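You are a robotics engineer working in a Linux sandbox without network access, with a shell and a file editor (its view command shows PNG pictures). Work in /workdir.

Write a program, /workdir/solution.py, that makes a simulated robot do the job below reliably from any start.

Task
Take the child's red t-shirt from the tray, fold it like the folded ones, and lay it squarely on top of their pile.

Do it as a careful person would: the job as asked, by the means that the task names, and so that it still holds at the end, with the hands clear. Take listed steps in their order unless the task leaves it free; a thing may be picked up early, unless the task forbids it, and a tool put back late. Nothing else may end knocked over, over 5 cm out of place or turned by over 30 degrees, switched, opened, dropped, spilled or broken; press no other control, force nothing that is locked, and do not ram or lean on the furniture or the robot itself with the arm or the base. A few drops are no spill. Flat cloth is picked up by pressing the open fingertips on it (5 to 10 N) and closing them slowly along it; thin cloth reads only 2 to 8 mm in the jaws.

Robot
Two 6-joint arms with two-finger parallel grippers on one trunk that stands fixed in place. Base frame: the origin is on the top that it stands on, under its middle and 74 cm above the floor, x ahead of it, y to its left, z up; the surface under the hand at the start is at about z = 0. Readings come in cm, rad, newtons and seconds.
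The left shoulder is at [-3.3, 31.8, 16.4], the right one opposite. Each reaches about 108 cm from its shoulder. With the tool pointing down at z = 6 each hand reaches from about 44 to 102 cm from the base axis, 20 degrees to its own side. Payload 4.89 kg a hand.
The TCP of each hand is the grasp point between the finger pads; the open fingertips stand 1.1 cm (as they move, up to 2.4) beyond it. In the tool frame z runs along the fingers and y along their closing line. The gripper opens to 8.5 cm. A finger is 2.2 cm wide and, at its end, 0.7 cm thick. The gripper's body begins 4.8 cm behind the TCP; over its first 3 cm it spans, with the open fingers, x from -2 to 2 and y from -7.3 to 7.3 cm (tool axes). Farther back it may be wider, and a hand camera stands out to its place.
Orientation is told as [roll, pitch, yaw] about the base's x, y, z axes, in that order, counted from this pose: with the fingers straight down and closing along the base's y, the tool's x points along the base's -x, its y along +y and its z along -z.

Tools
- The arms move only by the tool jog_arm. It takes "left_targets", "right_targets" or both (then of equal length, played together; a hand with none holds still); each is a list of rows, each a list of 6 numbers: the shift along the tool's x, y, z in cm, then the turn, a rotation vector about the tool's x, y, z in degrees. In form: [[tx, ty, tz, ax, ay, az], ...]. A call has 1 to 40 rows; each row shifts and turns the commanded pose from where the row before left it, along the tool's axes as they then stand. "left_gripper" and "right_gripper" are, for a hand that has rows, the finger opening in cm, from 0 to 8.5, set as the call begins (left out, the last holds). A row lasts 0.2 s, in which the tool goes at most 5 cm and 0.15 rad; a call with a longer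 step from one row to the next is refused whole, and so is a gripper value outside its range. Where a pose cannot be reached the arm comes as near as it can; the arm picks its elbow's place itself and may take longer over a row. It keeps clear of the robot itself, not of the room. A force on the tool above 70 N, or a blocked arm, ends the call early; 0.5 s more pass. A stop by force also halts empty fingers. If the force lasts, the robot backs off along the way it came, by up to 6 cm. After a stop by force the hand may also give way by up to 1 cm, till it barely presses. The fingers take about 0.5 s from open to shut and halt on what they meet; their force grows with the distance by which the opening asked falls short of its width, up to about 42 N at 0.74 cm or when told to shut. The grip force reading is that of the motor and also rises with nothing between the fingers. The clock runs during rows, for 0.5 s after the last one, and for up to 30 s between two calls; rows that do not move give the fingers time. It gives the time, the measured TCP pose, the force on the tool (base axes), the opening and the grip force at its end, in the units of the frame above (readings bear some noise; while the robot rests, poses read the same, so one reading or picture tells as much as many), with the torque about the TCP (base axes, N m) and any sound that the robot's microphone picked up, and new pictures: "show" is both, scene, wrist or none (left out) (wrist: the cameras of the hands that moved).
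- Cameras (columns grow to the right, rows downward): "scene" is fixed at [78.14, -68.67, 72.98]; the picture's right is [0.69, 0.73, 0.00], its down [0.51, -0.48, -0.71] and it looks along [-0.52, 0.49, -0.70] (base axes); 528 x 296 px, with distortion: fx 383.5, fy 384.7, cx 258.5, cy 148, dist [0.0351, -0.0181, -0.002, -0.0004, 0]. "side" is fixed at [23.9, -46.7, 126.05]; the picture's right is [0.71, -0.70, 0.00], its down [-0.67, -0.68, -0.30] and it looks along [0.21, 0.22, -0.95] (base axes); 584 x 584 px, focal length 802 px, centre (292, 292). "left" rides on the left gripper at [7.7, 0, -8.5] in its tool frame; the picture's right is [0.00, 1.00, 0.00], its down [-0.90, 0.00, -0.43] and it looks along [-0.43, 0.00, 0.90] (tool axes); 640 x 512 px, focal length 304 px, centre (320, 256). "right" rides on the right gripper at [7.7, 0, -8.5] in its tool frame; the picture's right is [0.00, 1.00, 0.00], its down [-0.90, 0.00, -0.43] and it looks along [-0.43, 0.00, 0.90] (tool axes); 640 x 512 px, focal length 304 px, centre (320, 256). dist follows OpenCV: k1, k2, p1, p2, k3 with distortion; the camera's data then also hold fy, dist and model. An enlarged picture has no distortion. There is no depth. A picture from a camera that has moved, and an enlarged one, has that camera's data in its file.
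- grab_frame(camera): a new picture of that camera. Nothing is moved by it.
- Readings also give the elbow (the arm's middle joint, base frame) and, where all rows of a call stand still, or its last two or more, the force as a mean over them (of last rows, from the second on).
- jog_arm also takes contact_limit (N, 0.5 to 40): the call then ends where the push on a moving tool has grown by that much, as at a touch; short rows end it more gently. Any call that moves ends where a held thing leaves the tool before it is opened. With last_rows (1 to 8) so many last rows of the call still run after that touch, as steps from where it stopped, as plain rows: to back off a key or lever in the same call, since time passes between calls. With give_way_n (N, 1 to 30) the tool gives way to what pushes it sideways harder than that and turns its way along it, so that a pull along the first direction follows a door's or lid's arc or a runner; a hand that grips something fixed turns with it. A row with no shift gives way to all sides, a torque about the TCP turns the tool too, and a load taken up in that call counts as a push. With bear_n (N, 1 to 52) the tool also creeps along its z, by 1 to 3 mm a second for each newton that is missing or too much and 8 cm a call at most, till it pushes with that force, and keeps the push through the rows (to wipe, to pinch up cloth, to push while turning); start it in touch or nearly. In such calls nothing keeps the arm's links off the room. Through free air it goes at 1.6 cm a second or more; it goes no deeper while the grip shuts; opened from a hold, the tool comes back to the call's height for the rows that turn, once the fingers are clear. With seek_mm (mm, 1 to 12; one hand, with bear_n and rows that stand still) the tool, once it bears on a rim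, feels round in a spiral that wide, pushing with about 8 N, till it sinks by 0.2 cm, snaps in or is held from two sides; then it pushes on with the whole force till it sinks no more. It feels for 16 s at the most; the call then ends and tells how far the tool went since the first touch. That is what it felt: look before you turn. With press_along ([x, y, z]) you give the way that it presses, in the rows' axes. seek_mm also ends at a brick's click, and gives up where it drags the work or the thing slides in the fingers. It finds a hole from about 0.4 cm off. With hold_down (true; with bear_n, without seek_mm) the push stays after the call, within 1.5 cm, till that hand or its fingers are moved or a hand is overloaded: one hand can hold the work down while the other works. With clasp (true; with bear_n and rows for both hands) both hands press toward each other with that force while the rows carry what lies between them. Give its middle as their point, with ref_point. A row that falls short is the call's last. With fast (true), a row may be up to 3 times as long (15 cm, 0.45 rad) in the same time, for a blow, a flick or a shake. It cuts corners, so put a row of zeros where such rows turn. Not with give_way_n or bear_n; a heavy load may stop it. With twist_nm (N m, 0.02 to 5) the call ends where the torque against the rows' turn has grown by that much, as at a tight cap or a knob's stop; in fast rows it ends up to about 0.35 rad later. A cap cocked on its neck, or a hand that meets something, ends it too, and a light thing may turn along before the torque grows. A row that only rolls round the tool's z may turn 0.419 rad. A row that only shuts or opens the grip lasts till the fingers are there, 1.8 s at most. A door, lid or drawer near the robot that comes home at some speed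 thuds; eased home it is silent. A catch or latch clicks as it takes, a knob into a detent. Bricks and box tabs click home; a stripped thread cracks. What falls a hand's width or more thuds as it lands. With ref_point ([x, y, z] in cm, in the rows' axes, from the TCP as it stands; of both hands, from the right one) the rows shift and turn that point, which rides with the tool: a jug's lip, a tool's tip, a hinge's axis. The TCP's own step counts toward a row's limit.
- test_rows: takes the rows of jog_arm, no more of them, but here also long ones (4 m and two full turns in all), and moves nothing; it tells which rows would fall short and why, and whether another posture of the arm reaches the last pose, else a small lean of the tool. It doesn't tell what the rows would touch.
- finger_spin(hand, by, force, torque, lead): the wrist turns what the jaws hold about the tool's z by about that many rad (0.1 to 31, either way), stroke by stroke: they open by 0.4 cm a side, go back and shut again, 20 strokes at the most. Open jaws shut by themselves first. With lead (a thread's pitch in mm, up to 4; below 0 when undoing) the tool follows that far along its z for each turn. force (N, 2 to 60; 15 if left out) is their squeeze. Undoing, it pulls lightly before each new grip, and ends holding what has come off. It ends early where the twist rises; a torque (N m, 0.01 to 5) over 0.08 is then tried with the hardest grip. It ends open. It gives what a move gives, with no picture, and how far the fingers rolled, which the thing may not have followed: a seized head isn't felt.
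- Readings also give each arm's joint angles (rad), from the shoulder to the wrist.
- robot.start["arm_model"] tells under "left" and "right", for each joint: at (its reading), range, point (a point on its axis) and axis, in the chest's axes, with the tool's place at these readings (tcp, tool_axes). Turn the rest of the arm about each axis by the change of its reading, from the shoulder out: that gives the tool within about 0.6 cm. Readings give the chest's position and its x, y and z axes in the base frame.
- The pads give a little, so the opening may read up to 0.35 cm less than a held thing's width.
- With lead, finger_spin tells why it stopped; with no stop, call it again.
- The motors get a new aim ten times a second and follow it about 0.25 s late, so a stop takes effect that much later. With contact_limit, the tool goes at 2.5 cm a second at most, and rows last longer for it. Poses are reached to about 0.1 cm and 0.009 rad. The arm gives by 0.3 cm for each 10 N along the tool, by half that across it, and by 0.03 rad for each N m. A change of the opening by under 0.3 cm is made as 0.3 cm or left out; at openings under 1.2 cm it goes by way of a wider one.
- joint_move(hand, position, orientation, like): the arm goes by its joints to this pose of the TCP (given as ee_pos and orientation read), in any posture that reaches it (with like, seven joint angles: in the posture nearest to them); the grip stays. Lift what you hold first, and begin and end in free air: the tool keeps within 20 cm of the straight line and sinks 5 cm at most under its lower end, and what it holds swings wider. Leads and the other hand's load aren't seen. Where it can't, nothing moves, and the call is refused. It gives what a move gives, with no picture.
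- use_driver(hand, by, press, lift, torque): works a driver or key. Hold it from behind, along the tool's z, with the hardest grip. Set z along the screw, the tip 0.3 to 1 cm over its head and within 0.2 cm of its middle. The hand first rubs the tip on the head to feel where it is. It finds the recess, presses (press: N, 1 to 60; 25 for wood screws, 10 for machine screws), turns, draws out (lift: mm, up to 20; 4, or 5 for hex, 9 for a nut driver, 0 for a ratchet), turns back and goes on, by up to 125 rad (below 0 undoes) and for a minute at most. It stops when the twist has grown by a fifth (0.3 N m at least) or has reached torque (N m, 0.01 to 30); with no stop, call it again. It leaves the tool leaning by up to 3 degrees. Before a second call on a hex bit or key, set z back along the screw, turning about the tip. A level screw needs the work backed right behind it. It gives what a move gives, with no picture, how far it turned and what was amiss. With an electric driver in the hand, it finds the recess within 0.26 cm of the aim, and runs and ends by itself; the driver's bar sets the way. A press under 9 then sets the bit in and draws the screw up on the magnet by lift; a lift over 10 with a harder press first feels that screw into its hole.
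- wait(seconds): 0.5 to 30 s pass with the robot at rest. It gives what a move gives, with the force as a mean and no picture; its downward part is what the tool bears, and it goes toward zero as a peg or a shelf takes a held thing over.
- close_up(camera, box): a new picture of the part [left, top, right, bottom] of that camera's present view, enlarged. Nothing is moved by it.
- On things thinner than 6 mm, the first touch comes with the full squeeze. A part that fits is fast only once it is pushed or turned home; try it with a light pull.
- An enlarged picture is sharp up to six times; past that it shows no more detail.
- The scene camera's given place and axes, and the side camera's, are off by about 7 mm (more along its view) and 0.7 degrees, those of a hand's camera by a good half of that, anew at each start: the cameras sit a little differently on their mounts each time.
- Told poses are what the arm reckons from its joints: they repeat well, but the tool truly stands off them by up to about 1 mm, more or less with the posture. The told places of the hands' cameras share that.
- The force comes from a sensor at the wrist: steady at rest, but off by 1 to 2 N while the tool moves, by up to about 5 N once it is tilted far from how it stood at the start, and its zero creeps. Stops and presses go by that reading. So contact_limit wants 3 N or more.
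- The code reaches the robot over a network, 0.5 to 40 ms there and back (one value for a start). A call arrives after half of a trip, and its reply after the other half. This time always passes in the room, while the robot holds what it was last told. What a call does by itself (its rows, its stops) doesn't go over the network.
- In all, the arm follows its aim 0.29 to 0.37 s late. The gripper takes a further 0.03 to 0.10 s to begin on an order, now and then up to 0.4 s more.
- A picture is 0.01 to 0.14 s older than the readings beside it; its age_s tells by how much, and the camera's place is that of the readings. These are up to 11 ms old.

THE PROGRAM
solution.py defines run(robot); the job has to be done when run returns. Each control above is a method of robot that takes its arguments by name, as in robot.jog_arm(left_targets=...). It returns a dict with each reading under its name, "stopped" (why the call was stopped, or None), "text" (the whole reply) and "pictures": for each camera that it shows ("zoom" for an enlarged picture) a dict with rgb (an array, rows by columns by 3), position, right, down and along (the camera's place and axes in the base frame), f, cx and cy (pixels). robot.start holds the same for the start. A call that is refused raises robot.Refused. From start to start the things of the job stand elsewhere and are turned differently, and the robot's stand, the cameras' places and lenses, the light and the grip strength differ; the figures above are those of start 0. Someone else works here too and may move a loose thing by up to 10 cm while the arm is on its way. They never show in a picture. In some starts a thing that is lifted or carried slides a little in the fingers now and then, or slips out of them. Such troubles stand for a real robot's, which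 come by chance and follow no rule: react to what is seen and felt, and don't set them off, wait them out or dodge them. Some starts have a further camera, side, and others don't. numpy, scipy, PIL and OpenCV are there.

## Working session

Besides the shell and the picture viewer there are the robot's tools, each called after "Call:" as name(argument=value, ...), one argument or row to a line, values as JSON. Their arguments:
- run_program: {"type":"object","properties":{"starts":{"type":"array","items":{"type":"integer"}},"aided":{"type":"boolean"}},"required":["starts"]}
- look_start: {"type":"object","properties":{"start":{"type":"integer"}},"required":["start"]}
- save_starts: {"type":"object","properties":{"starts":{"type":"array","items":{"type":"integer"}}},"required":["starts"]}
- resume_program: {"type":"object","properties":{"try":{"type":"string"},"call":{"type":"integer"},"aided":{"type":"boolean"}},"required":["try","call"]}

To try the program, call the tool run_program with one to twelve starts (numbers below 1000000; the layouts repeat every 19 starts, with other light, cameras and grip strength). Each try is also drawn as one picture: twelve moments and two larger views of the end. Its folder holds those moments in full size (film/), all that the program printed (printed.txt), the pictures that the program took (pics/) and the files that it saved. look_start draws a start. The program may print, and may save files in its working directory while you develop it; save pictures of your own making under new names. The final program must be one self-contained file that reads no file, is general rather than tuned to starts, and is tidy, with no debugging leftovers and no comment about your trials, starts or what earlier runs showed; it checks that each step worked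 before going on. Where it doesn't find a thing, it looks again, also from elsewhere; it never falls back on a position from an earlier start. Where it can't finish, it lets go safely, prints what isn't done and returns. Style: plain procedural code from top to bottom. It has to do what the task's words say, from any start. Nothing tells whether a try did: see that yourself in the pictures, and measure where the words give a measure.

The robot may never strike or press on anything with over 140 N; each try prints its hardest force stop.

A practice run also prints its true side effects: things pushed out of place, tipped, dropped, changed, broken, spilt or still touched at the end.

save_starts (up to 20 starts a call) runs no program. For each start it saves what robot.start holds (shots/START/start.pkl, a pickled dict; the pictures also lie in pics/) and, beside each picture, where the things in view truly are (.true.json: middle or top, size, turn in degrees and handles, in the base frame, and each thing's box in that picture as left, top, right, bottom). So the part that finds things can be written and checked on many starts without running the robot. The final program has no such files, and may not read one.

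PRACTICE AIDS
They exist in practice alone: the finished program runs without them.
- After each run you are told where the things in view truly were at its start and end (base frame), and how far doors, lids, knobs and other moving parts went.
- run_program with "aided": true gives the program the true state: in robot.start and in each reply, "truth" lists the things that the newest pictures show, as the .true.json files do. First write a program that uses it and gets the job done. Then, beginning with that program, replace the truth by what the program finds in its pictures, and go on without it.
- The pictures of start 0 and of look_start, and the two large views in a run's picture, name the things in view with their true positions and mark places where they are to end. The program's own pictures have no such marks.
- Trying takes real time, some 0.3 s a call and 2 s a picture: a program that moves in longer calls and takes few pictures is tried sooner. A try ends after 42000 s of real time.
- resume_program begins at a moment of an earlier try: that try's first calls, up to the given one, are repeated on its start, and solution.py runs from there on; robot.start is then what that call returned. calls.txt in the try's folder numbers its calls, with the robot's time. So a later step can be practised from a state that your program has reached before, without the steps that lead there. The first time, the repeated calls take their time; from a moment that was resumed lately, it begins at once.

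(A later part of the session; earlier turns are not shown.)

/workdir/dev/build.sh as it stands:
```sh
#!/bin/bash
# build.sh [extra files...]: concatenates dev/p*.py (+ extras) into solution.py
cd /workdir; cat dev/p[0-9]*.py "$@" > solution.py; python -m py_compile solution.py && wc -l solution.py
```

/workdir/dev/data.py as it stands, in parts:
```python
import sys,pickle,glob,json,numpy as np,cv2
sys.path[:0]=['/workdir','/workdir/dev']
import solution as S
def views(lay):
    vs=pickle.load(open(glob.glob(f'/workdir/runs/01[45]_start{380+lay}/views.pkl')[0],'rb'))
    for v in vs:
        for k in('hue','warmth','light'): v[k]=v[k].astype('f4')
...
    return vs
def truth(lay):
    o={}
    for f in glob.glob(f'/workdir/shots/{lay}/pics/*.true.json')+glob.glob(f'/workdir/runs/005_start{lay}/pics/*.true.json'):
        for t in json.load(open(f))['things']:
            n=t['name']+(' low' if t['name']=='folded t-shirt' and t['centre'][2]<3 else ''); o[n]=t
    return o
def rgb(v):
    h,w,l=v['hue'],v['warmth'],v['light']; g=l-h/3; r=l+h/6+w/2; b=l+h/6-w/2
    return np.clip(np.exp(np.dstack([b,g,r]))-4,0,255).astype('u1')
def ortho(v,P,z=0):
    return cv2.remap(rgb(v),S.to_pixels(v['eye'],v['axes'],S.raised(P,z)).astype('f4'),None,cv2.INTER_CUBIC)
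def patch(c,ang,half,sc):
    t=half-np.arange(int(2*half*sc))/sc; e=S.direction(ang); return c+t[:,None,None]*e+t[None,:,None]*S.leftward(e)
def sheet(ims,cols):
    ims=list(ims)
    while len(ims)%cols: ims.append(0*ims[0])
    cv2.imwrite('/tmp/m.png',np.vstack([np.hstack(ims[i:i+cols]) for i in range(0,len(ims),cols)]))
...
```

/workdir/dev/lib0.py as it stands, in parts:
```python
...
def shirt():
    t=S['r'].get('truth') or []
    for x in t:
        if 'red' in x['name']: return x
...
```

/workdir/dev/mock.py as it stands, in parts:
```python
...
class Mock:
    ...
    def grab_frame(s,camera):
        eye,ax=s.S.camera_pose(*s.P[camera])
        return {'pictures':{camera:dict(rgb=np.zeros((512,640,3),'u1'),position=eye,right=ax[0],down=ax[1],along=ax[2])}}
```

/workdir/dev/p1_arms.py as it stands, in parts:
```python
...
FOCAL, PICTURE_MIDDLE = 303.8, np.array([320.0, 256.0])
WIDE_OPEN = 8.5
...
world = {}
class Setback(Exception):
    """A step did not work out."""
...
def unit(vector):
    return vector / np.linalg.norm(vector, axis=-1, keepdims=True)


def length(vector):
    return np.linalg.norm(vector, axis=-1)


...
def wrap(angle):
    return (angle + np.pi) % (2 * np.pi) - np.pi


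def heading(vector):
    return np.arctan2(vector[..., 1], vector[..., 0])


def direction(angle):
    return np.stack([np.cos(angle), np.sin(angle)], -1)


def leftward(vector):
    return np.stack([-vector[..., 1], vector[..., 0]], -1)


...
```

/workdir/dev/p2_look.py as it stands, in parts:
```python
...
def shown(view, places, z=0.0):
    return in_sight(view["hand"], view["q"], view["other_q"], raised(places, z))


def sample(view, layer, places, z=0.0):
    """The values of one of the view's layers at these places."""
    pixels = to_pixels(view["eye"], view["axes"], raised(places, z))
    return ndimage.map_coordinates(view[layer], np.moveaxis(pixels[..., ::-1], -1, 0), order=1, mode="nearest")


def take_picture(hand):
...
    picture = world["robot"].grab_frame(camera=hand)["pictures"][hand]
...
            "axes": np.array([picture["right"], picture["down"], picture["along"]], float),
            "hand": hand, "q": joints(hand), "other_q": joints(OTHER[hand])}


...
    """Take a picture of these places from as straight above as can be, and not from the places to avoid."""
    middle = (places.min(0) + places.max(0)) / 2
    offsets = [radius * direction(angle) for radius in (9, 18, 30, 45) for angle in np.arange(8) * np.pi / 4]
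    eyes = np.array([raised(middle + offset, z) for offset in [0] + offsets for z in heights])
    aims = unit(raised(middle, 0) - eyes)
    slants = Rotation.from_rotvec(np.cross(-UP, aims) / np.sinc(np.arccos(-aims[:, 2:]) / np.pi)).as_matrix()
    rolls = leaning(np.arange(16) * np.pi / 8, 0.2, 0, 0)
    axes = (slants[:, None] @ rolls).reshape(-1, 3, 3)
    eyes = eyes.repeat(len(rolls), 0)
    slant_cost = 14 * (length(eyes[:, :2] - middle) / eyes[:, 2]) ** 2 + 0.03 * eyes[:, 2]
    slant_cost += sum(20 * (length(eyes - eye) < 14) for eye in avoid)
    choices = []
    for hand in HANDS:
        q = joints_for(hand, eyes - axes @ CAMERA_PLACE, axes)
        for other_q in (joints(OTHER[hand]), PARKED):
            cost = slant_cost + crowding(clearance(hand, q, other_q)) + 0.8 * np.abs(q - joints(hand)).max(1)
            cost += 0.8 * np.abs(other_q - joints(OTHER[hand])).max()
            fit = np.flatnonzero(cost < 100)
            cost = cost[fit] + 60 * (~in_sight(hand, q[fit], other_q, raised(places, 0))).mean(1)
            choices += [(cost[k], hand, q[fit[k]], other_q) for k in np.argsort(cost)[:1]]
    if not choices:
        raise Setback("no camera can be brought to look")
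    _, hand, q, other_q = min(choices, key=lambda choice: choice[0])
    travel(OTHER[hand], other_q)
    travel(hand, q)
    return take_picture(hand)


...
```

View /tmp/m.png

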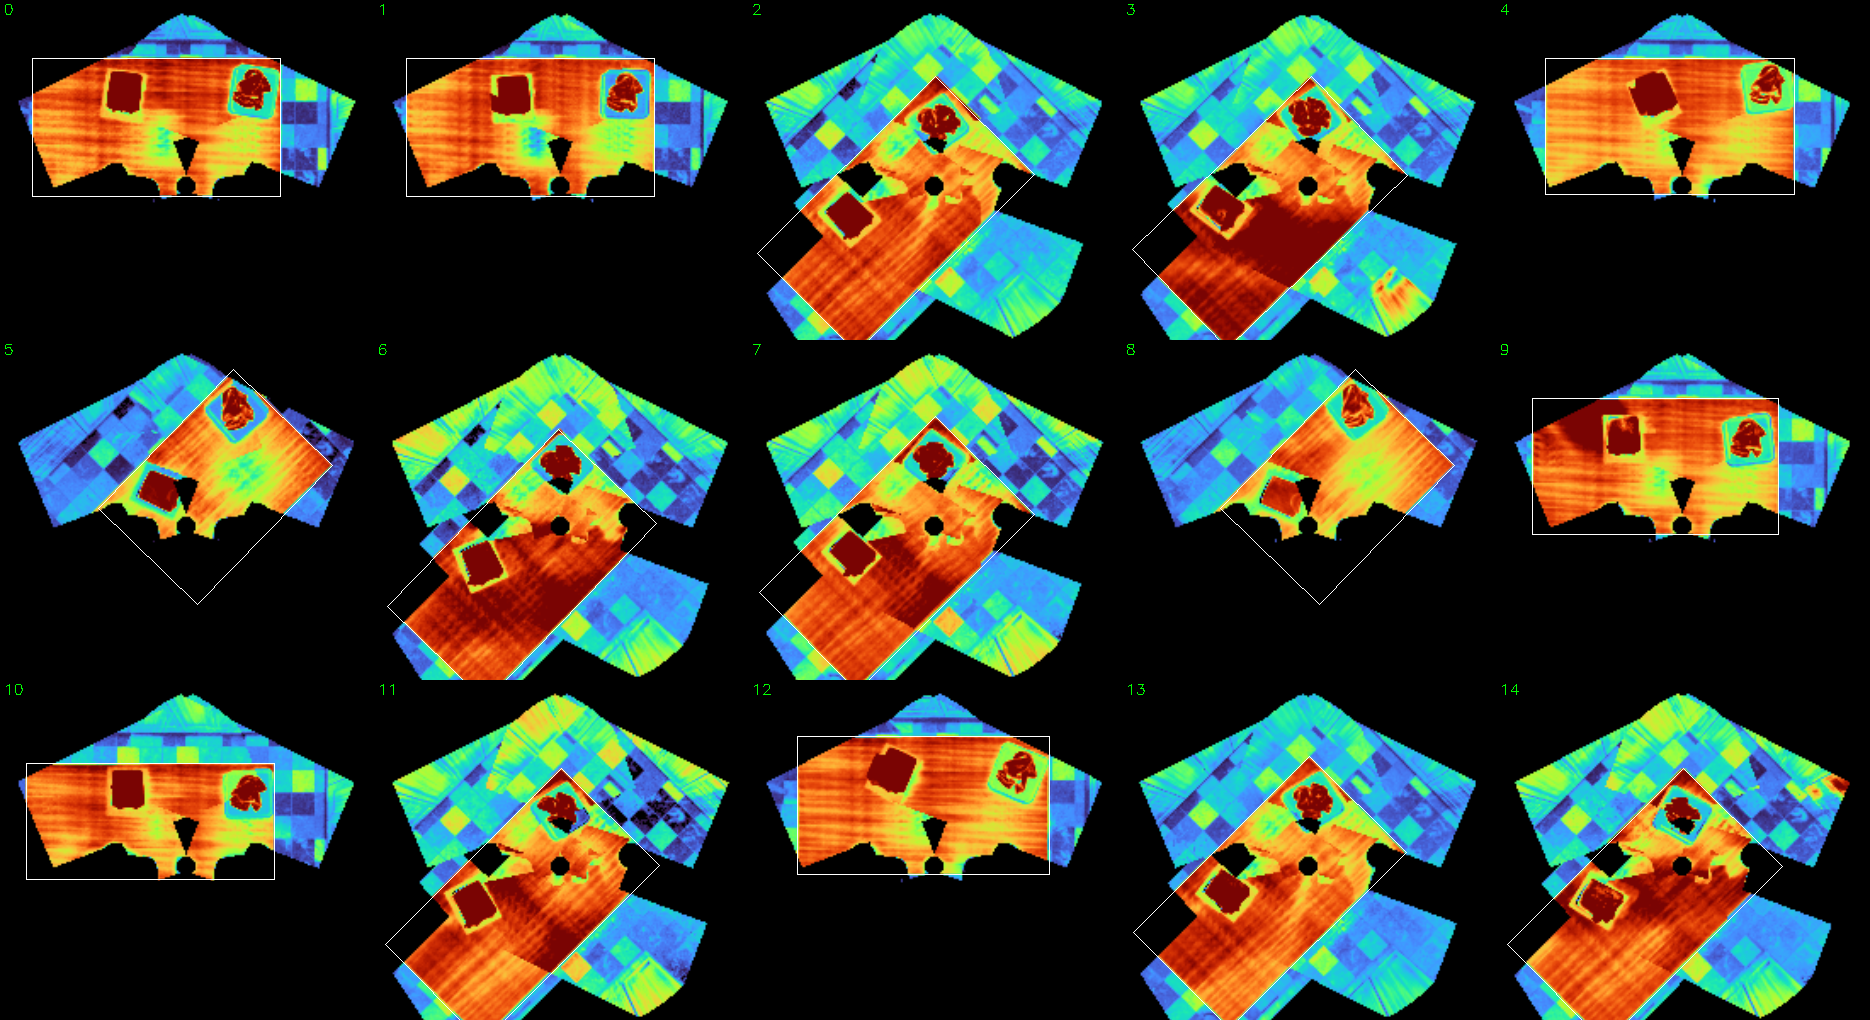

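```bash
cd /workdir; python - <<'E'
s=open('/workdir/dev/p2_look.py').read()
s=s.replace('''    """A picture as layers of hue (red above 0, yellow below), warmth and lightness, with its camera's place."""
    picture = world["robot"].grab_frame(camera=hand)["pictures"][hand]
    red, green, blue = np.moveaxis(np.log(cv2.GaussianBlur(picture["rgb"].astype("f4"), (0, 0), 0.8) + 4), -1, 0)
    return {"hue": red - 2 * green + blue, "warmth": red - blue, "light": (red + green + blue) / 3,
            "eye": np.array(picture["position"], float),
''','''    """A picture with its camera's place. Its hue is high on red, low on yellow and near 0 on wood or white."""
    picture = world["robot"].grab_frame(camera=hand)["pictures"][hand]
    red, green, blue = np.moveaxis(cv2.GaussianBlur(picture["rgb"].astype("f4"), (0, 0), 0.8) + 4, -1, 0)
    return {"hue": np.log(red * blue / green ** 2), "warmth": np.log(red / blue), "brown": red - blue,
            "light": np.log(red * green * blue) / 3, "eye": np.array(picture["position"], float),
''')
s=s.replace('''def look(places, avoid=()):''','''def look(places, avoid=(), heights=(46, 54, 62)):''').replace("for z in (46, 54, 62)])","for z in heights])")
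open('/workdir/dev/p2_look.py','w').write(s)
s=open('/workdir/dev/data.py').read()
s=s.replace("v[k]=v[k].astype('f4')\n","v[k]=v[k].astype('f4')\n        im=rgb(v).astype('f4'); v['brown']=im[...,2]-im[...,0]\n")
open('/workdir/dev/data.py','w').write(s)
E
cat > dev/p3_find.py <<'E'


# ---------------------------------------------------------------- finding the table, the tray and the pile

def frame(middle, along, size=(0.0, 0.0)):
    """A level frame or box. Its first coordinate runs along, its second one to the left of that."""
    along = unit(np.asarray(along, float))
    return {"middle": np.asarray(middle, float), "along": along, "axes": np.array([along, leftward(along)]),
            "size": np.asarray(size, float)}


def to_frame(box, places):
    return (places - box["middle"]) @ box["axes"].T


def from_frame(box, local):
    return box["middle"] + np.asarray(local, float) @ box["axes"]


def depth_in(box, places):
    """How far the places are inside the box; below 0 outside it."""
    return (box["size"] / 2 - np.abs(to_frame(box, places))).min(-1)


def turned(box, toward):
    """The same box, with the one of its four directions that points most nearly this way as its first."""
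    quarters = int(np.rint(wrap(heading(toward) - heading(box["along"])) / (np.pi / 2)))
    return frame(box["middle"], direction(heading(box["along"]) + quarters * np.pi / 2), np.roll(box["size"], quarters))


def square(middle, half, cell):
    """A square grid of places."""
    marks = np.arange(-half, half + cell / 2, cell)
    return middle + np.stack(np.meshgrid(marks, marks, indexing="ij"), -1)


def fit_box(places, scores, seed, cell):
    """The rectangle round the seed in which the scores of the places have the greatest sum."""
    jitter = np.random.default_rng(0).uniform(-0.5, 0.5, (scores.size, 2))
    cells, scores = (places.reshape(-1, 2) - seed) / cell + jitter, scores.ravel()
    zero = int(length(cells).max()) + 2
    best = -np.inf, None
    for angle in np.radians(np.arange(90)):
        box = frame(seed, direction(angle))
        bins = (cells @ box["axes"].T + zero).astype(int)
        bounds = np.full((2, 2), zero) + [-(zero // 8), zero // 8]
        for axis in (0, 1, 0, 1):
            between = (bins[:, 1 - axis] > bounds[1 - axis, 0]) & (bins[:, 1 - axis] <= bounds[1 - axis, 1])
            total = np.cumsum(np.bincount(bins[between, axis], scores[between], 2 * zero))
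            bounds[axis] = total[:zero].argmin(), zero + total[zero:].argmax()
        gain = total[bounds[1, 1]] - total[bounds[1, 0]]
        if gain > best[0]:
            edges = (bounds + 1 - zero) * cell
            best = gain, frame(from_frame(box, edges.mean(1)), box["along"], edges[:, 1] - edges[:, 0])
    return best[1]


def find_table(views):
    """The table's top: the rectangle that is as brown as the wood on which the robot stands."""
    places = square(0, 110, 1.0).reshape(-1, 2)
    stand = (np.abs(places[:, 0] - 6) < 16) & (np.abs(places[:, 1]) < 34)
    brown = np.full(len(places), -np.inf)
    for view in views:
        seen = shown(view, places) & (length(places - view["eye"][:2]) < 85)
        if (seen & stand).sum() > 100:
            values = sample(view, "brown", places)
            brown[seen] = np.maximum(brown, values / np.median(values[seen & stand]))[seen]
    known = np.isfinite(brown)
    if not known.any():
        raise Setback("the table is not to be seen")
    divide = (1 + np.percentile(brown[known], 20)) / 2
    return fit_box(places, np.where(known, np.clip(5 * (brown - divide), -1, 1), -0.02), np.zeros(2), 1.0)


def find_patch(views, sign, z):
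    """The middle of the largest red (sign 1) or yellow (sign -1) patch on the table; else None."""
    places = square(0, 110, 1.0)
    on_table = depth_in(world["table"], places) > 0
    best = 60, None
    for view in views:
        mask = on_table & (sign * sample(view, "hue", places, z) > 0.27)
        mask[mask] = shown(view, places[mask], z)
        labels, count = ndimage.label(ndimage.binary_opening(mask, iterations=2))
        for label in range(1, count + 1):
            if (labels == label).sum() > best[0]:
                best = (labels == label).sum(), places[labels == label].mean(0)
    return best[1]


def find_tray(view, seed):
    """The tray's rim: the box round the seed that is paler than the wood, or filled by the shirt."""
    places = square(seed, 32, 0.5).reshape(-1, 2)
    places = places[shown(view, places, TRAY_RIM) & (depth_in(world["table"], places) > -1)]
    warmth, red = sample(view, "warmth", places, TRAY_RIM), sample(view, "hue", places, TRAY_RIM) > 0.2
    away = length(places - seed)
    inner, outer = warmth[~red & (away < 12)], warmth[~red & (away > 22)]
    if min(len(inner), len(outer)) < 100 or np.median(outer) - np.median(inner) < 0.12:
        return None
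    pale = warmth < (np.median(inner) + np.median(outer)) / 2
    return fit_box(places, np.where(red, 0.1, np.where(pale, 1.0, -1.0)), seed, 0.5)


def seams(view, places, z):
    """How strongly fine dark lines show at the places of a grid with cells of 0.2 cm."""
    light = sample(view, "light", places, z)
    return ndimage.gaussian_filter(ndimage.grey_closing(light, size=7) - light, 1)


def find_pile(view, z):
    """The top shirt of the pile, pointing from its collar to its folded end; None if it is not in sight."""
    seed = find_patch([view], -1, z)
    if seed is None:
        return None
    places = square(seed, 20, 0.25)
    hue = sample(view, "hue", places, z)
    divide = (np.median(hue[length(places - seed) < 6]) + np.median(hue[length(places - seed) > 17])) / 2
    box = fit_box(places, np.clip(12 * (divide - hue), -1, 1), seed, 0.25)
    if not shown(view, from_frame(box, square(0, 0.5, 0.25).reshape(-1, 2) * box["size"]), z).all():
        return None
    ends = [turned(box, direction(heading(box["along"]) + quarter * np.pi / 2)) for quarter in range(4)]
    return max(ends, key=lambda end: seams(view, from_frame(
        end, square([4.6 - end["size"][0] / 2, 0], 3.2, 0.2)), z).mean())
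E
sed -i 's/^WIDE_OPEN = 8.5/WIDE_OPEN = 8.5\nTRAY_RIM = 3.0/' dev/p1_arms.py; dev/build.sh
cat > /tmp/t4.py <<'E'
import sys,time; sys.path.insert(0,'/workdir/dev')
from data import *
ims=[]
def d(b): return (b['middle'].round(1).tolist(),round(np.degrees(S.heading(b['along']))),b['size'].round(1).tolist()) if b else None
W={}
for lay in range(19):
    vs=views(lay); T=truth(lay); t0=time.time()
    S.world['table']=S.find_table([v for v in vs if v['name']=='survey'])
    c=S.find_patch(vs[-1:],1,2); tray=S.find_tray(vs[-1],c); t=T['wash tray']; p=T.get('folded t-shirt')
    ps=[S.find_pile(v,4.6) for v in vs if v['name'].startswith('pile')]
    e=lambda b,t,o=0: ((b['middle']-t['centre'][:2]).round(1).tolist(),round((np.degrees(S.heading(b['along']))-t['yaw']-o+45)%90-45),b['size'].round(1).tolist()) if b and t else d(b)
    print(lay,S.world['table']['size'],'tray',e(tray,t),'pile',*[e(b,p) for b in ps],[round(np.degrees(S.heading(b['along']))) for b in ps if b],round(time.time()-t0,1))
    W[lay]=dict(table=S.world['table'],tray=tray,pile=ps[0] or ps[1],heap=vs[-1])
    v=[v for v in vs if v['name']=='pile'][0]; b=ps[0]
    if b:
        im=ortho(v,patch(b['middle'],S.heading(-b['along']),15,8),4.6); h=(b['size'][::-1]*4).astype(int); cv2.rectangle(im,tuple(120-h),tuple(120+h),(255,0,0)); ims.append(label(im,lay))
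sheet(ims,7); pickle.dump(W,open('/workdir/dev/worlds.pkl','wb'))
E
python /tmp/t4.py
```

```text
489 solution.py
0 [146.  81.] tray ([0.2, 0.1], 0, [28.0, 28.0]) pile ([53.6, 36.0], -6, [20.8, 17.8]) ([53.5, 36.0], -6, [20.8, 17.8]) [-6, -6] 0.5
1 [146.  80.] tray ([-0.7, -14.2], -1, [56.5, 27.5]) pile ([0.1, 0.9], 0, [20.2, 17.5]) ([0.1, 1.0], 0, [20.5, 17.2]) [4, 4] 0.4
2 [ 81. 148.] tray ([-1.1, 1.1], 1, [27.5, 24.5]) pile ([-17.0, 50.0], 45, [21.0, 17.8]) ([-17.3, 49.8], 46, [21.0, 17.8]) [45, 46] 0.6
3 [ 80. 146.] tray ([8.7, -12.0], 0, [27.0, 57.0]) pile ([-13.0, 51.3], 54, [20.5, 17.0]) ([-12.8, 51.2], 54, [21.0, 17.2]) [54, 54] 0.6
4 [ 79. 146.] tray ([-0.1, -1.0], 3, [28.0, 26.5]) pile ([0.6, 0.5], 1, [20.5, 17.2]) ([0.6, 0.6], 1, [20.2, 17.5]) [23, 23] 0.4
5 [ 80. 114.] tray ([8.7, -11.5], -1, [27.5, 56.5]) pile ([-0.1, 0.6], 2, [20.5, 17.5]) ([-0.2, 0.7], 1, [20.8, 17.8]) [67, 66] 0.4
6 [ 81. 142.] tray ([10.6, -10.9], -1, [28.0, 57.5]) pile ([-21.2, 46.7], 25, [20.2, 17.2]) ([-21.0, 46.5], 27, [20.0, 17.0]) [25, 27] 0.6
7 [ 82. 147.] tray ([-1.2, 1.0], 0, [27.5, 24.0]) pile ([-15.9, 48.7], 47, [20.5, 17.2]) ([-15.9, 48.6], 47, [20.8, 17.2]) [47, 47] 0.6
8 [ 80. 114.] tray ([-0.4, -0.1], 1, [27.5, 27.5]) pile ([17.8, 15.4], 69, [20.5, 17.2]) ([17.6, 15.4], 67, [20.5, 17.5]) [69, 67] 0.4
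9 [145.  81.] tray ([-0.4, -0.2], -1, [27.5, 28.0]) pile ([51.8, 34.4], 6, [20.0, 16.8]) ([51.7, 34.2], 6, [20.2, 17.0]) [6, 6] 0.4
10 [ 68. 139.] tray ([0.7, -14.7], 0, [27.5, 56.5]) pile ([44.1, 34.3], 1, [20.0, 17.0]) ([44.0, 34.4], 1, [20.2, 17.2]) [1, 1] 0.4
11 [ 81. 146.] tray ([-0.2, -0.1], 1, [27.5, 27.5]) pile ([-21.8, 50.9], 30, [20.5, 17.5]) ([-21.7, 51.0], 30, [20.8, 17.8]) [30, 30] 0.5
12 [ 80. 148.] tray ([-0.1, -0.9], -1, [27.5, 28.0]) pile ([0.7, -0.4], 1, [20.8, 17.5]) ([0.8, -0.3], 1, [20.8, 17.5]) [-24, -24] 0.4
13 [ 79. 146.] tray ([0.2, 0.2], 0, [27.0, 27.0]) pile ([-14.7, 48.4], 53, [20.2, 17.0]) ([-14.9, 48.1], 54, [20.2, 17.2]) [53, 54] 0.6
14 [ 81. 146.] tray ([-0.3, -0.2], 1, [27.5, 27.0]) pile ([-19.6, 48.6], 61, [20.2, 17.2]) ([-19.3, 48.7], 61, [20.2, 17.2]) [61, 61] 0.5
15 [148.  66.] tray ([-0.4, 0.4], 1, [28.0, 28.0]) pile ([0.5, 0.2], 2, [21.0, 17.8]) ([0.5, 0.3], 2, [21.0, 17.5]) [-28, -28] 0.4
16 [ 82. 148.] tray ([-1.5, 1.0], 1, [28.5, 26.0]) pile ([-21.6, 50.4], 42, [20.8, 17.2]) ([-21.6, 50.4], 42, [20.8, 17.5]) [42, 42] 0.5
17 [147.  82.] tray ([0.1, -0.1], 0, [29.0, 28.5]) pile ([0.4, 0.3], 1, [20.8, 17.5]) ([0.3, 0.5], 1, [20.8, 17.5]) [-22, -22] 0.4
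18 [ 81. 106.] tray ([0.3, 0.2], 1, [27.5, 27.5]) pile ([16.6, 21.0], 43, [20.5, 17.8]) ([16.7, 21.2], 44, [20.5, 18.0]) [43, 44] 0.4
```

View /tmp/m.png

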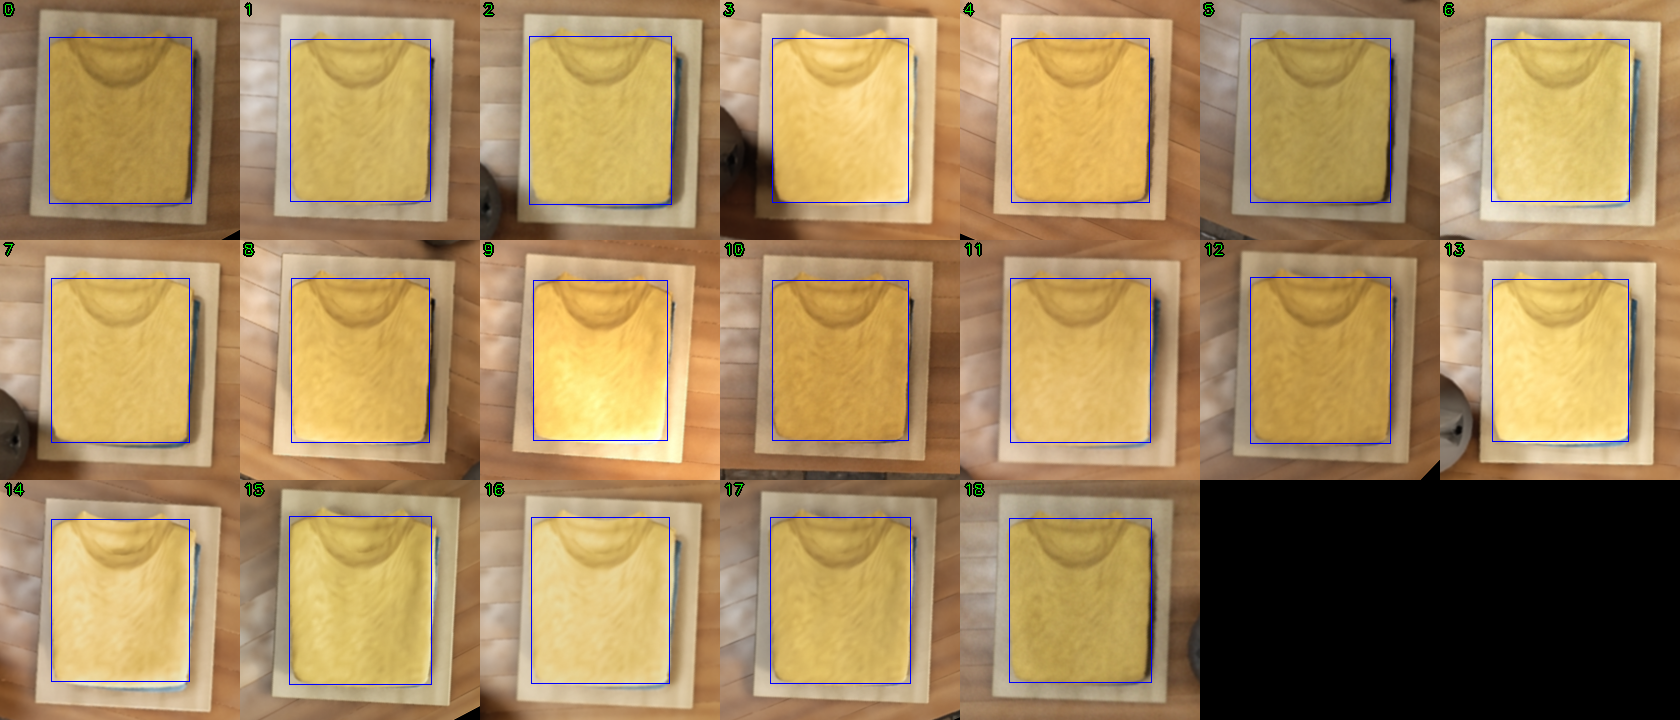

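```bash
cd /workdir; python - <<'E'
s=open('/workdir/dev/p3_find.py').read()
a=s.index('def find_tray'); b=s.index('def seams')
s=s[:a]+'''def find_tray(view, seed):
    """The tray's rim: the box round the seed that is paler than the wood next to it; else None."""
    places = square(seed, 30, 0.5)
    known = depth_in(world["table"], places) > 0
    known[known] = shown(view, places[known], TRAY_RIM)
    warmth, red = sample(view, "warmth", places, TRAY_RIM), sample(view, "hue", places, TRAY_RIM) > 0.15
    away = length(places - seed)
    inner, outer = warmth[known & ~red & (away < 12)], warmth[known & ~red & (away > 22)]
    if min(len(inner), len(outer)) < 100 or np.median(outer) - np.median(inner) < 0.08:
        return None
    warmth = np.where(red & (away < 15), np.median(inner), np.where(known, warmth, np.median(outer)))
    return fit_box(places, ndimage.gaussian_filter(warmth, 7) - warmth - 0.01, seed, 0.5)


'''+s[b:]
open('/workdir/dev/p3_find.py','w').write(s)
E
dev/build.sh; python /tmp/t4.py | cut -c1-62
```

```text
490 solution.py
0 [146.  81.] tray ([0.2, 0.1], 0, [28.0, 28.0]) pile ([53.6, 
1 [146.  80.] tray ([-0.3, -1.7], -1, [31.5, 27.5]) pile ([0.1
2 [ 81. 148.] tray ([-0.2, -0.0], -1, [27.5, 27.5]) pile ([-17
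3 [ 80. 146.] tray ([0.3, 0.1], -1, [27.5, 27.5]) pile ([-13.0
4 [ 79. 146.] tray ([-0.4, 0.3], 0, [28.0, 28.0]) pile ([0.6, 
5 [ 80. 114.] tray ([-0.4, -0.2], -1, [27.5, 27.5]) pile ([-0.
6 [ 81. 142.] tray ([-1.0, 1.5], 0, [27.5, 23.5]) pile ([-21.2
7 [ 82. 147.] tray ([0.1, 0.3], 1, [27.0, 27.0]) pile ([-15.9,
8 [ 80. 114.] tray ([-0.4, -0.1], 0, [27.5, 27.5]) pile ([17.8
9 [145.  81.] tray ([-0.1, -0.2], 0, [28.0, 28.0]) pile ([51.8
10 [ 68. 139.] tray ([-0.2, 2.8], 0, [28.0, 21.5]) pile ([44.1
11 [ 81. 146.] tray ([-0.2, -0.1], 1, [27.5, 27.5]) pile ([-21
12 [ 80. 148.] tray ([0.1, -1.0], 0, [28.5, 28.5]) pile ([0.7,
13 [ 79. 146.] tray ([0.4, 0.4], 0, [27.5, 27.0]) pile ([-14.7
14 [ 81. 146.] tray ([0.0, -0.1], 0, [27.0, 27.5]) pile ([-19.
15 [148.  66.] tray ([-0.4, 0.4], 0, [28.0, 28.0]) pile ([0.5,
16 [ 82. 148.] tray ([-1.4, 1.2], 0, [28.0, 26.0]) pile ([-21.
17 [147.  82.] tray ([0.4, -0.0], -1, [28.5, 28.5]) pile ([0.4
18 [ 81. 106.] tray ([0.3, 0.2], 1, [27.5, 27.5]) pile ([16.6,
```

```bash
cd /workdir; cat > /tmp/t5.py <<'E'
import sys,time; sys.path.insert(0,'/workdir/dev')
from data import *
W=pickle.load(open('/workdir/dev/worlds.pkl','rb'))
ims=[]
for lay in (1,6,10,16):
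    v=W[lay]['heap']; c=W[lay]['tray']['middle']; P=patch(c,0,28,5); ims.append(ortho(v,P,3))
    for k,f in (('warmth',lambda x:x*300),):
        ims.append(cv2.applyColorMap(np.clip(f(S.sample(v,k,P,3)),0,255).astype('u1'),cv2.COLORMAP_TURBO))
sheet(ims,4)
for k in (0,.3,.6):
    o=[]
    for lay in range(19):
        S.world['table']=W[lay]['table']; v=dict(W[lay]['heap']); v['warmth']=v['warmth']-k*v['light']; t=truth(lay)['wash tray']
        b=S.find_tray(v,S.find_patch([v],1,2)); o.append('%.1f/%.0f,%.0f'%(S.length(b['middle']-t['centre'][:2]),*b['size']))
    print(k,*o)
E
python /tmp/t5.py
```

```text
0 0.2/28,28 1.7/32,28 0.2/28,28 0.3/28,28 0.5/28,28 0.4/28,28 1.8/28,24 0.3/27,27 0.4/28,28 0.2/28,28 2.8/28,22 0.2/28,28 1.0/28,28 0.5/28,27 0.1/27,28 0.6/28,28 1.9/28,26 0.4/28,28 0.4/28,28
0.3 0.2/28,28 0.4/28,28 0.2/28,28 0.4/28,27 0.5/28,28 0.4/28,28 1.8/28,24 0.3/27,27 0.4/28,28 0.2/28,28 2.8/28,22 0.2/28,28 0.6/28,28 1.9/27,24 0.1/27,28 0.6/28,28 1.9/28,26 0.4/28,28 0.4/28,28
0.6 0.2/28,28 0.4/28,28 1.8/28,24 2.0/28,24 1.2/28,25 0.4/28,28 1.8/28,24 0.3/27,27 0.4/28,28 0.2/28,28 2.8/28,22 1.3/28,25 0.6/28,28 1.9/27,24 0.1/27,28 0.6/28,28 1.9/28,26 0.4/28,28 0.4/28,28
```

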